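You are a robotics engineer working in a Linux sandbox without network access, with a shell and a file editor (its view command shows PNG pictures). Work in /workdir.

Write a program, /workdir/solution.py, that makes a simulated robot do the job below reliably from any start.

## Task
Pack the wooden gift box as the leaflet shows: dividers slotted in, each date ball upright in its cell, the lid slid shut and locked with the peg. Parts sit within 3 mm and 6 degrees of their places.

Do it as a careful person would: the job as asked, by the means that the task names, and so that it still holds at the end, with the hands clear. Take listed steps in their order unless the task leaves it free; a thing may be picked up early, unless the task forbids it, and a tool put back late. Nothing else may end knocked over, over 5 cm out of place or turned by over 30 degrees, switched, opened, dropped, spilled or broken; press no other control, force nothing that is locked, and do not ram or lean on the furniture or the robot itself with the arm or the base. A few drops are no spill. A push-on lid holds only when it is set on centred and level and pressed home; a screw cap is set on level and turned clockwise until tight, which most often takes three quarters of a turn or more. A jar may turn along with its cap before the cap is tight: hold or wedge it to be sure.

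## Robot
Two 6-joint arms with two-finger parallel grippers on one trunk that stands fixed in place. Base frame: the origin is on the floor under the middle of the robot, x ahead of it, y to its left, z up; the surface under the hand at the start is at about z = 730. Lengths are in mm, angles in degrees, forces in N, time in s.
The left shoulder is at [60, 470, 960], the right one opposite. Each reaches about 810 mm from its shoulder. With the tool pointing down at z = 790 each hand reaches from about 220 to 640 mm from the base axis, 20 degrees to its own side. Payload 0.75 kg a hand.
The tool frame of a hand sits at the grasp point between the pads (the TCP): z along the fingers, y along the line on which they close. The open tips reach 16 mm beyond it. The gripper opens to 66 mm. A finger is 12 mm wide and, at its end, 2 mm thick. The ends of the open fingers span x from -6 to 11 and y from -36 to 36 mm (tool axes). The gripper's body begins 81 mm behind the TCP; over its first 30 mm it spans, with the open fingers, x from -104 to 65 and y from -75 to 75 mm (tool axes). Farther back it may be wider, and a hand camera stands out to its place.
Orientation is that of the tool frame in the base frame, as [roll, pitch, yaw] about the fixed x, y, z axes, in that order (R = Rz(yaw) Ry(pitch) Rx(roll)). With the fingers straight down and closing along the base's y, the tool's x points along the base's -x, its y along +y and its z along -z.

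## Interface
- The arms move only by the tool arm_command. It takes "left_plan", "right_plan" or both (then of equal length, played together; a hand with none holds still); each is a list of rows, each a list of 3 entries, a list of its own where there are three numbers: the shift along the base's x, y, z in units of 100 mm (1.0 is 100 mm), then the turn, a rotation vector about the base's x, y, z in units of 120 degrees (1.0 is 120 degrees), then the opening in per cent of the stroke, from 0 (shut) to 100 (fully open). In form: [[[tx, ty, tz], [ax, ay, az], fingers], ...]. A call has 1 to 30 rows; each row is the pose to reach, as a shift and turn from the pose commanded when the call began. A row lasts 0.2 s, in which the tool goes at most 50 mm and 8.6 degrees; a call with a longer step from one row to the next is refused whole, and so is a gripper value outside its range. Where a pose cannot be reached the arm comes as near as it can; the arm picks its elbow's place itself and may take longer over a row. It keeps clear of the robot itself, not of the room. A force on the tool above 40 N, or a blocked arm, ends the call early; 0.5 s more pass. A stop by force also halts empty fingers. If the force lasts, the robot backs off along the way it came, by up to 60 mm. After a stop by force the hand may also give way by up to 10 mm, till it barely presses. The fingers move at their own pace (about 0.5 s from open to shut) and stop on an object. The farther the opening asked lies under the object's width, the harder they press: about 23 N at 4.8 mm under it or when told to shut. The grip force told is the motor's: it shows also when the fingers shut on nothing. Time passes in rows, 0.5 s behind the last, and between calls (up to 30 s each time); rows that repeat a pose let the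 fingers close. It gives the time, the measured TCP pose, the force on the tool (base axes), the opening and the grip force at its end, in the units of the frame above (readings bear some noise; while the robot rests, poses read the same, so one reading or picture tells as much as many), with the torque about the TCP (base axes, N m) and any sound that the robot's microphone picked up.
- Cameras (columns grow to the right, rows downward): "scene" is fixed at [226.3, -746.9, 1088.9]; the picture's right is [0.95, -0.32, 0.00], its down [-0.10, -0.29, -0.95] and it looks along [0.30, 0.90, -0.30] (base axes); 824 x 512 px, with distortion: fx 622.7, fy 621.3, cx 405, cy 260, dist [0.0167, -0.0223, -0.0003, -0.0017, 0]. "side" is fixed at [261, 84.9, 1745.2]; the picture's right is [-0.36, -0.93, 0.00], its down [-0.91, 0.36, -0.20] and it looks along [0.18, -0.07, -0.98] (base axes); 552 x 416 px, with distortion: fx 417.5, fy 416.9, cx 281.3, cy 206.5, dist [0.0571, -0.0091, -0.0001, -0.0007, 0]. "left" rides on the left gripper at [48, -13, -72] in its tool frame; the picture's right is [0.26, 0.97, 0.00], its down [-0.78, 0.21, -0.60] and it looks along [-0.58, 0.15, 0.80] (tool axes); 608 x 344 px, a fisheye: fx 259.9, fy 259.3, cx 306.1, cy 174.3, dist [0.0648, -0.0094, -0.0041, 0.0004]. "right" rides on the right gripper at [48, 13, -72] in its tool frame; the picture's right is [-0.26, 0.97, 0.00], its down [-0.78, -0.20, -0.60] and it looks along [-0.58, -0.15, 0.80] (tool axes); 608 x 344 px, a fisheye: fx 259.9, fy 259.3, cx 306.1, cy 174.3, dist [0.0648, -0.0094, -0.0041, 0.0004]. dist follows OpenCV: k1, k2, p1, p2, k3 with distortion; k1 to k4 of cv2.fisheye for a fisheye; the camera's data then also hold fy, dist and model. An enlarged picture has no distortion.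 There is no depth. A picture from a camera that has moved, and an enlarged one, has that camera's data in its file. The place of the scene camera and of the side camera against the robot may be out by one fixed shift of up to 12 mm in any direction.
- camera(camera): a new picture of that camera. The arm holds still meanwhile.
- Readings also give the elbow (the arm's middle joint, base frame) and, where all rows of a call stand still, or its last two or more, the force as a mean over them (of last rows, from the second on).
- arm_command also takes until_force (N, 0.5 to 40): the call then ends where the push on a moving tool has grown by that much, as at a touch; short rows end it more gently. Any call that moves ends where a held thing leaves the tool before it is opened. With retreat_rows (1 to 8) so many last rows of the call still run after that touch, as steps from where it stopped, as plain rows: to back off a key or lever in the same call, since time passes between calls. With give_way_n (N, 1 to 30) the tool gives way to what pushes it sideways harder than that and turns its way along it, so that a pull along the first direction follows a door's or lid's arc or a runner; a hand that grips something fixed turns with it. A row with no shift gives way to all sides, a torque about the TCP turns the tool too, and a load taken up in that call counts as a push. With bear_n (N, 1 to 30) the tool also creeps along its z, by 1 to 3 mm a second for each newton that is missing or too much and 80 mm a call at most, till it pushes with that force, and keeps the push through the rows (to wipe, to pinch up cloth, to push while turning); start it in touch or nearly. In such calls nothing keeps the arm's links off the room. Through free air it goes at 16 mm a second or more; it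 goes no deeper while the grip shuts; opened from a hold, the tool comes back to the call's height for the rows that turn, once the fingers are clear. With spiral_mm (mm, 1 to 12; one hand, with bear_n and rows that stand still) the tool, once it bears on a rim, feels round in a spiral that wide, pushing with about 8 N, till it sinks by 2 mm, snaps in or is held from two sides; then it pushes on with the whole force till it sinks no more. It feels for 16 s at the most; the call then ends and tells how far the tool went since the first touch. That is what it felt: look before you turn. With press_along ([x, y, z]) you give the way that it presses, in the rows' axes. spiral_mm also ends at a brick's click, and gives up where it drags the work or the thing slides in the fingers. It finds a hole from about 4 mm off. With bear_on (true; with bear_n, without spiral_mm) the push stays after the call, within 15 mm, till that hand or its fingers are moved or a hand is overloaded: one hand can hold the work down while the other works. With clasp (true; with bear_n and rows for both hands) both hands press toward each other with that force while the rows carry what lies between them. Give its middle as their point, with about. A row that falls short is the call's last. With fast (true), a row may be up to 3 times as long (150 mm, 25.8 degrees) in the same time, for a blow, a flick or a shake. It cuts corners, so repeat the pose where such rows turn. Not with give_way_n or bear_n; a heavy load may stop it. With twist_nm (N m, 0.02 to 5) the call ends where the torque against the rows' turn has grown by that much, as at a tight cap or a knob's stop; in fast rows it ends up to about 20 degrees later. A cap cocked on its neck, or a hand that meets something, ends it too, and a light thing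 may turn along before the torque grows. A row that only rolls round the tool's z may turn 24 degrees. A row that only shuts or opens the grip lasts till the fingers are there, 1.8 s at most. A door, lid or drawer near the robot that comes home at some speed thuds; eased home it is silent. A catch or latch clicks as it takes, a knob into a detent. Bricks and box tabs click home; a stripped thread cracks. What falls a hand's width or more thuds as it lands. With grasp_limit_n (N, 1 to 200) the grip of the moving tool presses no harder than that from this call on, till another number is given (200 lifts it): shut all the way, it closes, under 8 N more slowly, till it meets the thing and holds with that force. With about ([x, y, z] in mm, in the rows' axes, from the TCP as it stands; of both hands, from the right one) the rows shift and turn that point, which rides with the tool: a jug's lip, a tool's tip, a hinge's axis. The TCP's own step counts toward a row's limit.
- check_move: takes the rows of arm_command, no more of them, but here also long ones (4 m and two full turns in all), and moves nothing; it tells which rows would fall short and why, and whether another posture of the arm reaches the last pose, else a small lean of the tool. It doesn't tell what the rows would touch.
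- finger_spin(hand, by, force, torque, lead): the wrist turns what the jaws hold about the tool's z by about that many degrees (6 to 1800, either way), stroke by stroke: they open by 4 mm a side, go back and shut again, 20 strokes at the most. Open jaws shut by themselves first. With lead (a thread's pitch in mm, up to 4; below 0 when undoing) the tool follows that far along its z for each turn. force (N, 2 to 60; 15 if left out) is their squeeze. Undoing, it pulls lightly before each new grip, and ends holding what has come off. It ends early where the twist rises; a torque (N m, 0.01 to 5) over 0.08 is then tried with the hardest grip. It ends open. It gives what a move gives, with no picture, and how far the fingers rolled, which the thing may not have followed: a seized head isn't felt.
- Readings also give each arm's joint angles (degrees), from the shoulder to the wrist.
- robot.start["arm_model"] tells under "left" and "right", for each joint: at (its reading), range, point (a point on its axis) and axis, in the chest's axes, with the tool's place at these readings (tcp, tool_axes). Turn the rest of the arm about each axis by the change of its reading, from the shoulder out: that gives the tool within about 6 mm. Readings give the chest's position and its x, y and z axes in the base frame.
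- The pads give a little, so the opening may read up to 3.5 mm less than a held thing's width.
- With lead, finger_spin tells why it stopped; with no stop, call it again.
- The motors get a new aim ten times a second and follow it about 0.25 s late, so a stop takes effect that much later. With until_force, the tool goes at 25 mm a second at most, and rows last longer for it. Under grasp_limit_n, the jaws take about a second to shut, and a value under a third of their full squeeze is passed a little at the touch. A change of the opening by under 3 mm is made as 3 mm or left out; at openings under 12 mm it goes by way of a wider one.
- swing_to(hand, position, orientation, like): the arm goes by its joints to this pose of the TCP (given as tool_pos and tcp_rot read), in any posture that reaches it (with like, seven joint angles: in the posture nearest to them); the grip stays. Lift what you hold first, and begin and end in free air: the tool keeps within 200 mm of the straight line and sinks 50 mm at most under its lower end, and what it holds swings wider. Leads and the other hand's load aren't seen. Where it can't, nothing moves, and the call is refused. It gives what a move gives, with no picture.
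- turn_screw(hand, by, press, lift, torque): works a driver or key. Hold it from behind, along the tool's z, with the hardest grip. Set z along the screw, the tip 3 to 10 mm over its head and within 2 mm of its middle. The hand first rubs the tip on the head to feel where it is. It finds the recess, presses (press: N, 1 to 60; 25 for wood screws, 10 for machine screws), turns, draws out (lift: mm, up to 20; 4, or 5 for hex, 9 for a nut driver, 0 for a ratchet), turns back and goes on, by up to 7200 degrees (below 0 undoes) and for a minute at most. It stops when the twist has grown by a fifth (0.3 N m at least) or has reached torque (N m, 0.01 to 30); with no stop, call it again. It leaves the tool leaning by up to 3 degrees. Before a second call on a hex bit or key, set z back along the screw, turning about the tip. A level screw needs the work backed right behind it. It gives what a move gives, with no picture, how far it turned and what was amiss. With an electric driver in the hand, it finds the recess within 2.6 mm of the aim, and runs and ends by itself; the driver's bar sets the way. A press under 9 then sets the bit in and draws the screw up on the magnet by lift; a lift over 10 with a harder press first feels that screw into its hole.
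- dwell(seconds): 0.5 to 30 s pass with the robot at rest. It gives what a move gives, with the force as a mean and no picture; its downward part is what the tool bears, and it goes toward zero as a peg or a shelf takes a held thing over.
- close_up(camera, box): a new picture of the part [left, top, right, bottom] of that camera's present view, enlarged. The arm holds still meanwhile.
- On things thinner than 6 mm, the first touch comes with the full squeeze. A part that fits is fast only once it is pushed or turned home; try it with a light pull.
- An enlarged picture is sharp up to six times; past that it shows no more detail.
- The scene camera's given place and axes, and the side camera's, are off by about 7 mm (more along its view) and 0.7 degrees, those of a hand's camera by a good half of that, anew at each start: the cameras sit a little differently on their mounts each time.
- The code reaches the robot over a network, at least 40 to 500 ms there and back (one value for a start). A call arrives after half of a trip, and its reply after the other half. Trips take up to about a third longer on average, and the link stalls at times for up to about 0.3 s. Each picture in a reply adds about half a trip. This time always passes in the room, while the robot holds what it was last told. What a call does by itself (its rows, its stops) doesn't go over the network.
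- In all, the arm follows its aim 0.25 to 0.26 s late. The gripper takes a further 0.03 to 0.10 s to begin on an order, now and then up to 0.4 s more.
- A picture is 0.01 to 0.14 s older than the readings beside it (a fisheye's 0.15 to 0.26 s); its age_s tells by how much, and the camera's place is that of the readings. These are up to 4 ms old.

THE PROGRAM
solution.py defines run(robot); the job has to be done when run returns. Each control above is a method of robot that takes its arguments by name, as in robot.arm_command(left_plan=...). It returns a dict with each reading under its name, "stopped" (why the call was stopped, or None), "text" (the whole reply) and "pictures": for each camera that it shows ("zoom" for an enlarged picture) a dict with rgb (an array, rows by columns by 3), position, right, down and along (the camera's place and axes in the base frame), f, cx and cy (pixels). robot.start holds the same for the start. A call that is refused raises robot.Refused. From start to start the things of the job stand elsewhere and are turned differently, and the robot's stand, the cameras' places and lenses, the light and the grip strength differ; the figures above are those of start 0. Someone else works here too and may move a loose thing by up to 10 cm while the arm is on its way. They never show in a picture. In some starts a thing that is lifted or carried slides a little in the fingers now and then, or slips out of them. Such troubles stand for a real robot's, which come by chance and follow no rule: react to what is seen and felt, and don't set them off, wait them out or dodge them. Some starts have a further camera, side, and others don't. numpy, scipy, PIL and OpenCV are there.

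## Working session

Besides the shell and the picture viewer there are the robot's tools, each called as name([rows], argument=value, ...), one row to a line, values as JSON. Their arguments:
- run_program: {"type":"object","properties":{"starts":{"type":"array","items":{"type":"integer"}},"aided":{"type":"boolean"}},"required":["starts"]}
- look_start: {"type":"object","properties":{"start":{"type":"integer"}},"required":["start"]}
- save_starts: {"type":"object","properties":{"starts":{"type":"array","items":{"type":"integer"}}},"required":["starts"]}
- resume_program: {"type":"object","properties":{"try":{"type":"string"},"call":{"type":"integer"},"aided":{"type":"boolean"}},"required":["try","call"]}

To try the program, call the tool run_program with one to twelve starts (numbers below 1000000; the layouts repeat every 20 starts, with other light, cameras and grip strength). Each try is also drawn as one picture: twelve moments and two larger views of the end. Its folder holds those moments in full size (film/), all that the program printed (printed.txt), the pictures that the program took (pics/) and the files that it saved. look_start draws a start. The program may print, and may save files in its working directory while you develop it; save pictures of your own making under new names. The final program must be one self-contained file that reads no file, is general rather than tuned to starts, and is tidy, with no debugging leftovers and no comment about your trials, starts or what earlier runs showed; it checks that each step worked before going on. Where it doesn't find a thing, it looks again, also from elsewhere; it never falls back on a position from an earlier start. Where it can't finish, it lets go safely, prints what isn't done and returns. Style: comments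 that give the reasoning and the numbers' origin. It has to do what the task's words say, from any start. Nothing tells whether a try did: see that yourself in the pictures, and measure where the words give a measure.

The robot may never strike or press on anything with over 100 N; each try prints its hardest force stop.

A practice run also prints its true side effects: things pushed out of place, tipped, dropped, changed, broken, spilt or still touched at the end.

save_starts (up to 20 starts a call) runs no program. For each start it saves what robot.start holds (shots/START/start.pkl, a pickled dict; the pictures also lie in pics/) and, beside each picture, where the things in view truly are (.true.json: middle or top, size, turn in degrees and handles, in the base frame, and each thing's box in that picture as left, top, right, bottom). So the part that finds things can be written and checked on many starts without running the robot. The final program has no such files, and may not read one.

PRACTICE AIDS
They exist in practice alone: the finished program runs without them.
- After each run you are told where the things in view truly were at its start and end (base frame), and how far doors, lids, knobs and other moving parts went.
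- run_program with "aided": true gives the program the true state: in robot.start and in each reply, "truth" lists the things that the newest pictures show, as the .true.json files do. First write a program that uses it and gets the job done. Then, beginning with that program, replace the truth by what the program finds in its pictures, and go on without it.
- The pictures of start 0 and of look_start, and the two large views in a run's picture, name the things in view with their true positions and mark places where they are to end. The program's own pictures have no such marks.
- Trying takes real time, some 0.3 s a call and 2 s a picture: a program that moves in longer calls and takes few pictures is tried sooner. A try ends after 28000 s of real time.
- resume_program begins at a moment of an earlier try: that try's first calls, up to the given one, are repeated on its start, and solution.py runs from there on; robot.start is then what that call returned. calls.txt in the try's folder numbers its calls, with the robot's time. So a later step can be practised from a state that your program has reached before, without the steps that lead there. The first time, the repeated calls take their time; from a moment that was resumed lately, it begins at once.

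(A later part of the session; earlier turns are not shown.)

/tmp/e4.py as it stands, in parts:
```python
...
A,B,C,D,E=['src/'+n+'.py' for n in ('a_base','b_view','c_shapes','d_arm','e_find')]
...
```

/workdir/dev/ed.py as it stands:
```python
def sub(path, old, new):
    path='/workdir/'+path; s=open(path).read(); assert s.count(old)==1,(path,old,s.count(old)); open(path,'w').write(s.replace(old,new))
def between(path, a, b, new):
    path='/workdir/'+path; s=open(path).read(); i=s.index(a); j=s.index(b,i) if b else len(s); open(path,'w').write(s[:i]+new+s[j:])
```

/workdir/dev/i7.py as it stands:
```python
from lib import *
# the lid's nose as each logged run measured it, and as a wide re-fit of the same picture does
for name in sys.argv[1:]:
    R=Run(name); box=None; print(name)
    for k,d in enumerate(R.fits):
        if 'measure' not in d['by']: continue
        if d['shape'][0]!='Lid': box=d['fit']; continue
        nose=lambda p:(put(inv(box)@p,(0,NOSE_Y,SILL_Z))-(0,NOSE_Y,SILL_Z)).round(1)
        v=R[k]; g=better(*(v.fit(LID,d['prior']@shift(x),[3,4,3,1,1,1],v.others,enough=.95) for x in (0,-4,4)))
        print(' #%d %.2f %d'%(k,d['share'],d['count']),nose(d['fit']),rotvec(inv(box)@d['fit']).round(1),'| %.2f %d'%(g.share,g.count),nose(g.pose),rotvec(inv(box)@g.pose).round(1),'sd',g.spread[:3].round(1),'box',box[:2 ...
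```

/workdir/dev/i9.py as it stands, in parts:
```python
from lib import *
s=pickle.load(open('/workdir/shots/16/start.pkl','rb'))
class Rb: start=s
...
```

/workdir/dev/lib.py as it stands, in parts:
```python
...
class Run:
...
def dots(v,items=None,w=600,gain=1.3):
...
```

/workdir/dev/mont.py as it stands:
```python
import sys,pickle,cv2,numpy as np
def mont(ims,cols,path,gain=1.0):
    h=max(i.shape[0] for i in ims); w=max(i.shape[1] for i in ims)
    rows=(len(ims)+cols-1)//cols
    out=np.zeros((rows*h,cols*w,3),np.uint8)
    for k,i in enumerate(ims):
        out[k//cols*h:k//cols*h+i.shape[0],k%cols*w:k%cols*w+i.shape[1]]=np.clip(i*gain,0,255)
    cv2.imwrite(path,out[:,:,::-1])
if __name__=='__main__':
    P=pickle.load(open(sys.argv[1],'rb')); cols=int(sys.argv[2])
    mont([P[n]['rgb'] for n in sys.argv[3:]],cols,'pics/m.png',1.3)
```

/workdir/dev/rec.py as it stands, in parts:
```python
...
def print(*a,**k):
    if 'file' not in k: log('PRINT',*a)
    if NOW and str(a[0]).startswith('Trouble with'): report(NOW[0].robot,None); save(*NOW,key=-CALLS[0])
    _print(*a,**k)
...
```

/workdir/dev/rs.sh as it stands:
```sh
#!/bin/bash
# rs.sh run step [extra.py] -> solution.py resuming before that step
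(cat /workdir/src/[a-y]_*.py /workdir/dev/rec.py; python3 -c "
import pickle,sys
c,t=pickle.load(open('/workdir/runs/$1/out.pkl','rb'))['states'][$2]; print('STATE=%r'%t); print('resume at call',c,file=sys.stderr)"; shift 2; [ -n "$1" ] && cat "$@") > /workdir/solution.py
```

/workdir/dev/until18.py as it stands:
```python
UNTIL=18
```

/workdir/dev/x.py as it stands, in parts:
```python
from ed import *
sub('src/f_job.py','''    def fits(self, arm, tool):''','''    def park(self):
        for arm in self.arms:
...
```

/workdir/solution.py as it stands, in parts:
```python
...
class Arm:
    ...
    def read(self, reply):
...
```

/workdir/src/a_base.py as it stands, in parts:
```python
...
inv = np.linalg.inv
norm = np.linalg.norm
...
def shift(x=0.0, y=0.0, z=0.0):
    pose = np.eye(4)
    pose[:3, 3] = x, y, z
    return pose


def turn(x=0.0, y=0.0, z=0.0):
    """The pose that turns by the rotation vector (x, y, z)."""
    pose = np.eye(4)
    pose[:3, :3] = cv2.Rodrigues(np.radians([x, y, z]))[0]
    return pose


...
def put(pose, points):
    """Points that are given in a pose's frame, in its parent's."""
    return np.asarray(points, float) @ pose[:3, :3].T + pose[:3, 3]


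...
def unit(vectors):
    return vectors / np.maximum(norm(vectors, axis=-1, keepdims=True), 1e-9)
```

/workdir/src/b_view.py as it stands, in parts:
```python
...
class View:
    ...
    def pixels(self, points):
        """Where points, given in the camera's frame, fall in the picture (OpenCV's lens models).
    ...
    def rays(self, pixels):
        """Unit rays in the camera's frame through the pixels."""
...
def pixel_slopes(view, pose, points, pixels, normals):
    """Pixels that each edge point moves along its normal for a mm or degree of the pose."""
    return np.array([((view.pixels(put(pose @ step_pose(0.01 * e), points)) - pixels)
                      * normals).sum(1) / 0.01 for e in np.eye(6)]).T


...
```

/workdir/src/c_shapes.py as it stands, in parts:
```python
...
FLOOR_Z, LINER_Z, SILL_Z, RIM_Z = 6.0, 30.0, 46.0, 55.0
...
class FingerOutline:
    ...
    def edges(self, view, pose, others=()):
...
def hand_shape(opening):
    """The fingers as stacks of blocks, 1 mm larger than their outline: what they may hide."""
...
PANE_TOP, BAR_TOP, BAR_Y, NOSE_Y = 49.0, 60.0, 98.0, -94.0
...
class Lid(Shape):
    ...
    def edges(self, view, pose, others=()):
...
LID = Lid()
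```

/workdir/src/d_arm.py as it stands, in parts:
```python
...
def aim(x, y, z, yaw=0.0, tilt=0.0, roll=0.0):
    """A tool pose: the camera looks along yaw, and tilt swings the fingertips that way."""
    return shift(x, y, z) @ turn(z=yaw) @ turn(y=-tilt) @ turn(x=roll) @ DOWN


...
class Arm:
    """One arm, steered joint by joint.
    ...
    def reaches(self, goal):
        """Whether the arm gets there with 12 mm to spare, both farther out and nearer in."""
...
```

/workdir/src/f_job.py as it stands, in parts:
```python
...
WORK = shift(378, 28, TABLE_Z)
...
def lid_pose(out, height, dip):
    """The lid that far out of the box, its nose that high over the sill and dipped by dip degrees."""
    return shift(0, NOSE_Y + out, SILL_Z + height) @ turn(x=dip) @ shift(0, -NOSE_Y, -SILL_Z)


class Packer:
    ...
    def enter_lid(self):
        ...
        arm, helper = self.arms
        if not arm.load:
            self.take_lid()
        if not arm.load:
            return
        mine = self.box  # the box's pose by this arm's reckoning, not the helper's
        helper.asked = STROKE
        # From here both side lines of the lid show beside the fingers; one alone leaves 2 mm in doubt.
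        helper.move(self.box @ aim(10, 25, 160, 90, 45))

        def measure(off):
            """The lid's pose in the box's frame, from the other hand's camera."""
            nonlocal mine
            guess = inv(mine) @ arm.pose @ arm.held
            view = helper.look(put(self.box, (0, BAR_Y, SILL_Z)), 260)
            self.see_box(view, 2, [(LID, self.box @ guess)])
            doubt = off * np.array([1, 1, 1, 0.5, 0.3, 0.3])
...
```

resume_program(try="063_start156", call=540, aided=true)

```text
start 156: the program ran to its end; ended at 992 s after 26 calls; force stops 0; side effects: none; picture: runs/066_start156/film.png
truly, at the start (base frame, mm): wooden gift box middle [509.0, 62.0, 757.0], turned -96.0 degrees; long divider middle [412.0, 311.0, 752.0], turned -88.0 degrees; short divider middle [348.0, 308.0, 752.0], turned -88.0 degrees; long divider middle [444.0, 312.0, 752.0], turned -88.0 degrees; short divider middle [380.0, 309.0, 752.0], turned -88.0 degrees; coconut date ball middle [436.0, -146.0, 756.0], turned -92.0 degrees; coconut date ball middle [433.0, -216.0, 756.0], turned -92.0 degrees; coconut date ball middle [431.0, -286.0, 756.0], turned -92.0 degrees; pistachio date ball middle [511.0, -148.0, 756.0], turned -92.0 degrees; pistachio date ball middle [508.0, -218.0, 756.0], turned -92.0 degrees; pistachio date ball middle [506.0, -288.0, 756.0], turned -92.0 degrees; cocoa date ball middle [586.0, -151.0, 756.0], turned -92.0 degrees; cocoa date ball middle [583.0, -221.0, 756.0], turned -92.0 degrees; cocoa date ball middle [581.0, -291.0, 756.0], turned -92.0 degrees; sliding window lid middle [563.0, 318.0, 757.0], turned -88.0 degrees; brass peg middle [365.0, -298.0, 760.0], turned -92.0 degrees
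truly, at the end (base frame, mm): wooden gift box middle [378.0, 26.0, 757.0], turned -90.0 degrees; long divider middle [351.0, 23.0, 748.0], turned -90.0 degrees; short divider middle [377.0, -6.0, 748.0], turned 0.0 degrees; long divider middle [404.0, 23.0, 748.0], turned -90.0 degrees; short divider middle [378.0, 53.0, 748.0], turned 0.0 degrees; coconut date ball middle [325.0, -35.0, 752.0], turned -94.0 degrees; coconut date ball middle [377.0, 23.0, 752.0], turned -127.0 degrees; coconut date ball middle [431.0, 82.0, 752.0], turned -113.0 degrees; pistachio date ball middle [431.0, 23.0, 752.0], turned -128.0 degrees; pistachio date ball middle [377.0, -35.0, 752.0], turned -32.0 degrees; pistachio date ball middle [324.0, 82.0, 752.0], turned -104.0 degrees; cocoa date ball middle [378.0, 82.0, 752.0], turned -93.0 degrees; cocoa date ball middle [326.0, 23.0, 752.0], turned -117.0 degrees; cocoa date ball middle [431.0, -35.0, 752.0], turned -152.0 degrees; sliding window lid middle [379.0, 163.0, 782.0], turned -90.0 degrees; brass peg middle [365.0, -298.0, 760.0], turned -92.0 degrees
```

```bash
cd /workdir/dev; python3 i7.py 066_start156; python3 - <<'E'
from lib import *
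R=Run('066_start156'); ks=[k for k,d in enumerate(R.fits) if 'measure' in d['by'] and d['shape'][0]=='Lid']
ims=[dots(R[k],w=450) for k in (ks[0],ks[-2],ks[-1])]
cv2.imwrite('/workdir/pics/x.png',np.hstack(ims)[:,:,::-1])
for k,d in enumerate(R.fits):
    if 'measure' in d['by'] and d['shape'][0]!='Lid': print(k,'%.2f'%d['share'],d['count'],d['fit'][:3,3])
E
```

```text
066_start156
 #5 0.80 482 [  4.7 215.   17.7] [-1.4 -1.5  0.4] | 0.80 485 [  4.7 215.   17.8] [-1.4 -1.5  0.4] sd [0.1 0.2 0.1] box [370.  27.]
 #7 0.89 580 [ -0.7 194.4   5.8] [1.8 0.2 0.1] | 0.89 582 [ -0.7 194.4   5.8] [1.8 0.2 0. ] sd [0.1 0.2 0.1] box [370.  27.]
 #9 0.90 610 [ -0.1 193.8  -0.2] [1.3 0.2 0.2] | 0.90 610 [ -0.1 193.8  -0.2] [1.3 0.2 0.2] sd [0.1 0.1 0.1] box [370.  28.]
 #11 0.95 664 [  0.2 169.6  -0.4] [ 0.9  0.2 -0. ] | 0.95 665 [  0.2 169.6  -0.3] [ 0.9  0.2 -0. ] sd [0.  0.1 0.1] box [370.  27.]
 #13 0.86 544 [  0.6 134.9   0.1] [0.2 0.1 0. ] | 0.86 547 [  0.6 134.9   0.1] [0.2 0.1 0. ] sd [0.  0.1 0.1] box [370.  27.]
4 0.91 629 [370.22  27.32 728.85]
6 0.87 598 [370.13  27.43 728.74]
8 0.90 621 [370.11  27.5  728.57]
10 0.91 629 [369.94  27.48 728.25]
12 0.89 609 [369.95  27.5  728.23]
```

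View /workdir/pics/x.png

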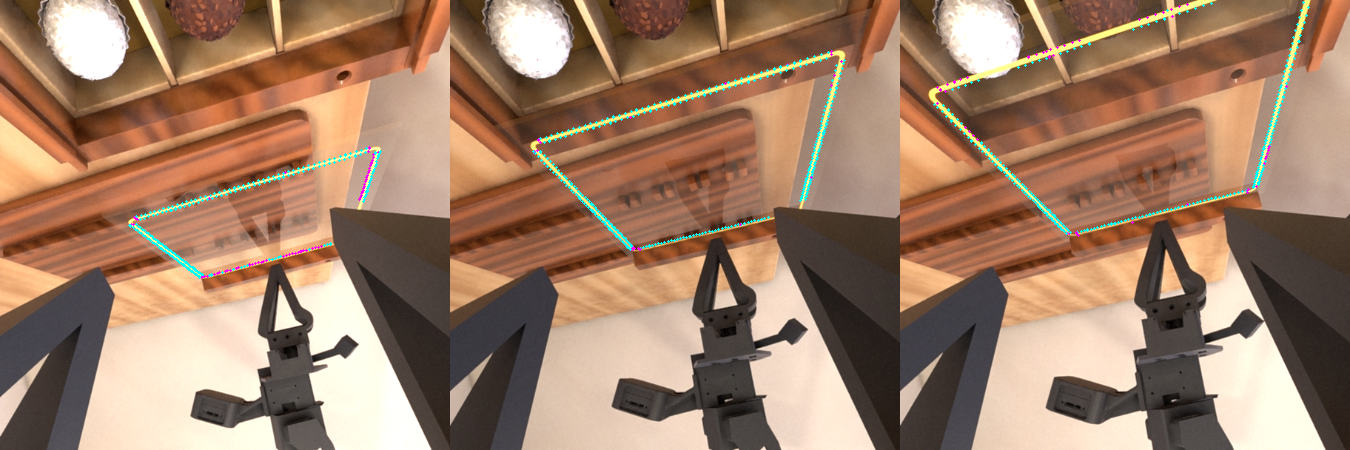

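```bash
cd /workdir/dev; cat > i10.py <<'E'
from lib import *
s=pickle.load(open('/workdir/shots/16/start.pkl','rb'))
class Rb: start=s
A=Arm(Rb,'right'); R=Run('063_start156'); v=R[435]; v.blind[:]=0; S=[o for o in v.others if o[0].name=='box'][0][0]
E=[np.array(e)*7 for e in itertools.product((-1,1),repeat=3)]
W=A.whole; size=260; k=v.width/size
def spread(spot,e,lid):
    cam=spot@shift(*e)@A.eye; b=inv(cam)
    corner=np.clip(W.pixels(put(b,(0,BAR_Y,SILL_Z)))-size/2,0,(W.width-size,W.height-size))
    r=W.rays(corner+size/2); b=turn(*(np.degrees(np.arcsin(norm(np.cross(r,(0,0,1)))))*unit(np.cross(r,(0,0,1)))))@b
    v.centre=np.array([303.5,303.5]); out=[]
    for sh,p,o in ((LID,b@lid,(S,b)),(S,b,(LID,b@lid))):
        P,px,n,_=sh.edges(v,p,[o,(hand_shape(66),b@spot)])
        J=pixel_slopes(v,p,P,px,n); C=inv(J.T@J+np.eye(6)/9)
        if sh is S:  # at the sill
            M=np.c_[np.eye(3),np.radians(np.cross(np.eye(3),(0,BAR_Y,SILL_Z)).T)]; sd=np.sqrt(np.diag(M@C@M.T))
        else: sd=np.sqrt(np.diag(C))
        out+=[max(sd[0],sd[2],sd[1]/3),len(P)]
    return out
out=[]
for x,y,z,tilt in itertools.product((-10,10),(0,15,30),(150,165,180),(35,39,43)):
    spot=aim(x,y,z,90,tilt)
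    if not all(A.reaches(WORK@shift(dx,11)@turn(z=a)@spot) for dx,a in ((16,-5),(16,5),(-16,5))): continue
    r=np.array([spread(spot,e,lid_pose(*p)) for e in E for p in ((194,-1,1.5),(194,7,1.5),(217,15,0))])
    out.append((np.hypot(r[:,0].max(),r[:,2].max()),r[:,0].max(),r[:,1].min(),r[:,2].max(),r[:,3].min(),x,y,z,tilt))
for o in sorted(out)[:25]: print('%.2f lid %.2f %d box %.2f %d'%o[:5],o[5:])
E
python3 i10.py
```

```text
0.11 lid 0.10 562 box 0.05 1005 (-10, 0, 165, 43)
0.12 lid 0.11 530 box 0.05 921 (-10, 15, 150, 43)
0.12 lid 0.10 581 box 0.06 1048 (-10, 0, 180, 39)
0.12 lid 0.09 596 box 0.08 836 (-10, 0, 180, 43)
0.12 lid 0.09 572 box 0.09 769 (-10, 15, 165, 43)
0.12 lid 0.11 539 box 0.06 886 (10, 0, 165, 43)
0.12 lid 0.11 556 box 0.06 950 (-10, 15, 165, 39)
0.13 lid 0.10 516 box 0.07 817 (10, 15, 150, 43)
0.13 lid 0.08 544 box 0.10 616 (10, 30, 150, 43)
0.13 lid 0.11 577 box 0.07 1001 (-10, 15, 180, 35)
0.13 lid 0.12 517 box 0.06 832 (-10, 30, 150, 39)
0.13 lid 0.09 549 box 0.10 686 (-10, 30, 150, 43)
0.13 lid 0.13 530 box 0.04 1314 (-10, 0, 150, 39)
0.13 lid 0.09 583 box 0.09 804 (-10, 15, 180, 39)
0.13 lid 0.13 549 box 0.05 1364 (-10, 0, 165, 35)
0.14 lid 0.12 545 box 0.07 876 (-10, 30, 165, 35)
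0.14 lid 0.09 561 box 0.11 688 (10, 15, 165, 43)
0.14 lid 0.11 499 box 0.08 766 (10, 30, 150, 39)
0.14 lid 0.12 545 box 0.07 922 (10, 0, 180, 39)
0.15 lid 0.12 531 box 0.09 847 (10, 15, 165, 39)
0.15 lid 0.09 579 box 0.11 740 (10, 0, 180, 43)
0.15 lid 0.09 566 box 0.12 720 (-10, 30, 165, 39)
0.15 lid 0.10 566 box 0.11 725 (10, 15, 180, 39)
0.15 lid 0.10 581 box 0.11 767 (-10, 30, 180, 35)
0.15 lid 0.09 551 box 0.12 641 (10, 30, 165, 39)
```

```bash
cd /workdir/dev; python3 - <<'E'
from ed import *
sub('src/f_job.py','aim(10, 25, 160, 90, 45)','aim(0, 0, 165, 90, 42)')
E
./rs.sh 063_start156 17 until18.py
```

```text
resume at call 540
```

resume_program(try="063_start156", call=540, aided=true)

```text
start 156: the program ran to its end; ended at 1000 s after 32 calls; force stops 0; side effects: none; picture: runs/067_start156/film.png
truly, at the start (base frame, mm): wooden gift box middle [509.0, 62.0, 757.0], turned -96.0 degrees; long divider middle [412.0, 311.0, 752.0], turned -88.0 degrees; short divider middle [348.0, 308.0, 752.0], turned -88.0 degrees; long divider middle [444.0, 312.0, 752.0], turned -88.0 degrees; short divider middle [380.0, 309.0, 752.0], turned -88.0 degrees; coconut date ball middle [436.0, -146.0, 756.0], turned -92.0 degrees; coconut date ball middle [433.0, -216.0, 756.0], turned -92.0 degrees; coconut date ball middle [431.0, -286.0, 756.0], turned -92.0 degrees; pistachio date ball middle [511.0, -148.0, 756.0], turned -92.0 degrees; pistachio date ball middle [508.0, -218.0, 756.0], turned -92.0 degrees; pistachio date ball middle [506.0, -288.0, 756.0], turned -92.0 degrees; cocoa date ball middle [586.0, -151.0, 756.0], turned -92.0 degrees; cocoa date ball middle [583.0, -221.0, 756.0], turned -92.0 degrees; cocoa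 date ball middle [581.0, -291.0, 756.0], turned -92.0 degrees; sliding window lid middle [563.0, 318.0, 757.0], turned -88.0 degrees; brass peg middle [365.0, -298.0, 760.0], turned -92.0 degrees
truly, at the end (base frame, mm): wooden gift box middle [378.0, 26.0, 757.0], turned -90.0 degrees; long divider middle [351.0, 23.0, 748.0], turned -90.0 degrees; short divider middle [377.0, -6.0, 748.0], turned 0.0 degrees; long divider middle [404.0, 23.0, 748.0], turned -90.0 degrees; short divider middle [378.0, 53.0, 748.0], turned 0.0 degrees; coconut date ball middle [325.0, -35.0, 752.0], turned -94.0 degrees; coconut date ball middle [377.0, 23.0, 752.0], turned -127.0 degrees; coconut date ball middle [431.0, 82.0, 752.0], turned -113.0 degrees; pistachio date ball middle [431.0, 23.0, 752.0], turned -128.0 degrees; pistachio date ball middle [377.0, -35.0, 752.0], turned -32.0 degrees; pistachio date ball middle [324.0, 82.0, 752.0], turned -104.0 degrees; cocoa date ball middle [378.0, 82.0, 752.0], turned -93.0 degrees; cocoa date ball middle [326.0, 23.0, 752.0], turned -117.0 degrees; cocoa date ball middle [431.0, -35.0, 752.0], turned -152.0 degrees; sliding window lid middle [378.0, 164.0, 782.0], turned -90.0 degrees; brass peg middle [365.0, -298.0, 760.0], turned -92.0 degrees
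```

```bash
cd /workdir/dev; python3 i7.py 067_start156; python3 - <<'E'
from lib import *
R=Run('067_start156'); ks=[k for k,d in enumerate(R.fits) if 'measure' in d['by'] and d['shape'][0]=='Lid']
ims=[dots(R[k],w=450) for k in (ks[0],ks[-2],ks[-1])]
cv2.imwrite('/workdir/pics/x.png',np.hstack(ims)[:,:,::-1])
for k,d in enumerate(R.fits):
    if 'measure' in d['by'] and d['shape'][0]!='Lid': print(k,'%.2f'%d['share'],d['count'],d['fit'][:3,3])
E
```

```text
067_start156
 #5 0.79 441 [  3.3 215.   17. ] [-0.8 -1.3  0.4] | 0.79 441 [  3.3 215.   17. ] [-0.8 -1.3  0.4] sd [0.1 0.3 0.1] box [371.  27.]
 #7 0.87 526 [ -1.  194.6   6.4] [ 1.7  0.1 -0.2] | 0.87 526 [ -1.  194.6   6.3] [ 1.7  0.1 -0.2] sd [0.1 0.2 0.1] box [371.  27.]
 #9 0.88 534 [  1.4 193.8   7.1] [ 1.6 -0.2  0.2] | 0.88 535 [  1.4 193.8   7.1] [ 1.6 -0.2  0.2] sd [0.1 0.2 0.1] box [370.  27.]
 #11 0.87 529 [ -1.7 193.8   7.3] [ 1.6  0.2 -0.3] | 0.87 530 [ -1.7 193.7   7.3] [ 1.6  0.2 -0.3] sd [0.1 0.2 0.1] box [370.  27.]
 #13 0.87 525 [ -0.1 193.1   8. ] [ 1.4 -0.1 -0.2] | 0.87 526 [ -0.1 193.1   8. ] [ 1.4 -0.1 -0.2] sd [0.1 0.2 0.1] box [370.  27.]
 #15 0.93 576 [  0.3 194.1  -0.1] [1.5 0.1 0.1] | 0.93 577 [  0.3 194.1  -0.1] [1.5 0.1 0.1] sd [0.1 0.2 0.1] box [370.  27.]
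 #17 0.94 621 [ -0.  169.7   0.1] [1.  0.2 0. ] | 0.95 624 [ -0.1 169.6   0.2] [ 1.   0.2 -0. ] sd [0.1 0.2 0.1] box [370.  27.]
 #19 0.86 579 [ -0.  136.2   0.5] [0.1 0.  0.1] | 0.86 579 [ -0.  136.2   0.5] [0.1 0.  0. ] sd [0.  0.1 0.1] box [370.  27.]
4 0.85 972 [370.71  26.83 728.81]
6 0.84 934 [370.57  26.81 728.49]
8 0.84 938 [370.47  26.76 728.23]
10 0.84 934 [370.38  26.72 728.  ]
12 0.83 926 [370.39  26.8  727.86]
14 0.85 951 [370.39  26.84 727.77]
16 0.85 948 [370.38  26.89 727.59]
18 0.87 964 [370.36  26.78 727.5 ]
```

View /workdir/pics/x.png

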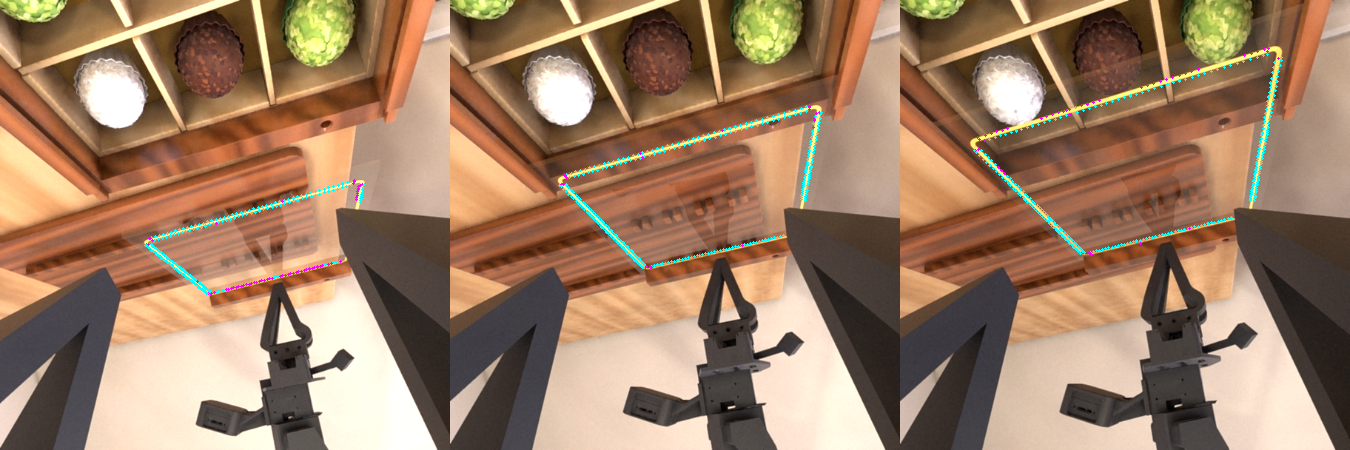

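```bash
cd /workdir; cat src/*.py > solution.py; cp solution.py old/solution_v10.py; awk 'length>110' solution.py; python3 -c "import ast;ast.parse(open('solution.py').read())"; diff old/solution_v9.py solution.py
```

```text
1746c1746,1747
<         helper.move(self.box @ aim(0, -10, 130, 90, 25))
---
>         # From here both side lines of the lid show beside the fingers; one alone leaves 2 mm in doubt.
>         helper.move(self.box @ aim(0, 0, 165, 90, 42))
1764a1766,1768
>                 # A lid that runs free takes the box along by 2 mm at most.
>                 if norm(gap(self.box, stood)[:2]) > 6:
>                     raise Trouble("the lid jams and shoves the box")
1773a1778
>         stood = self.box
```

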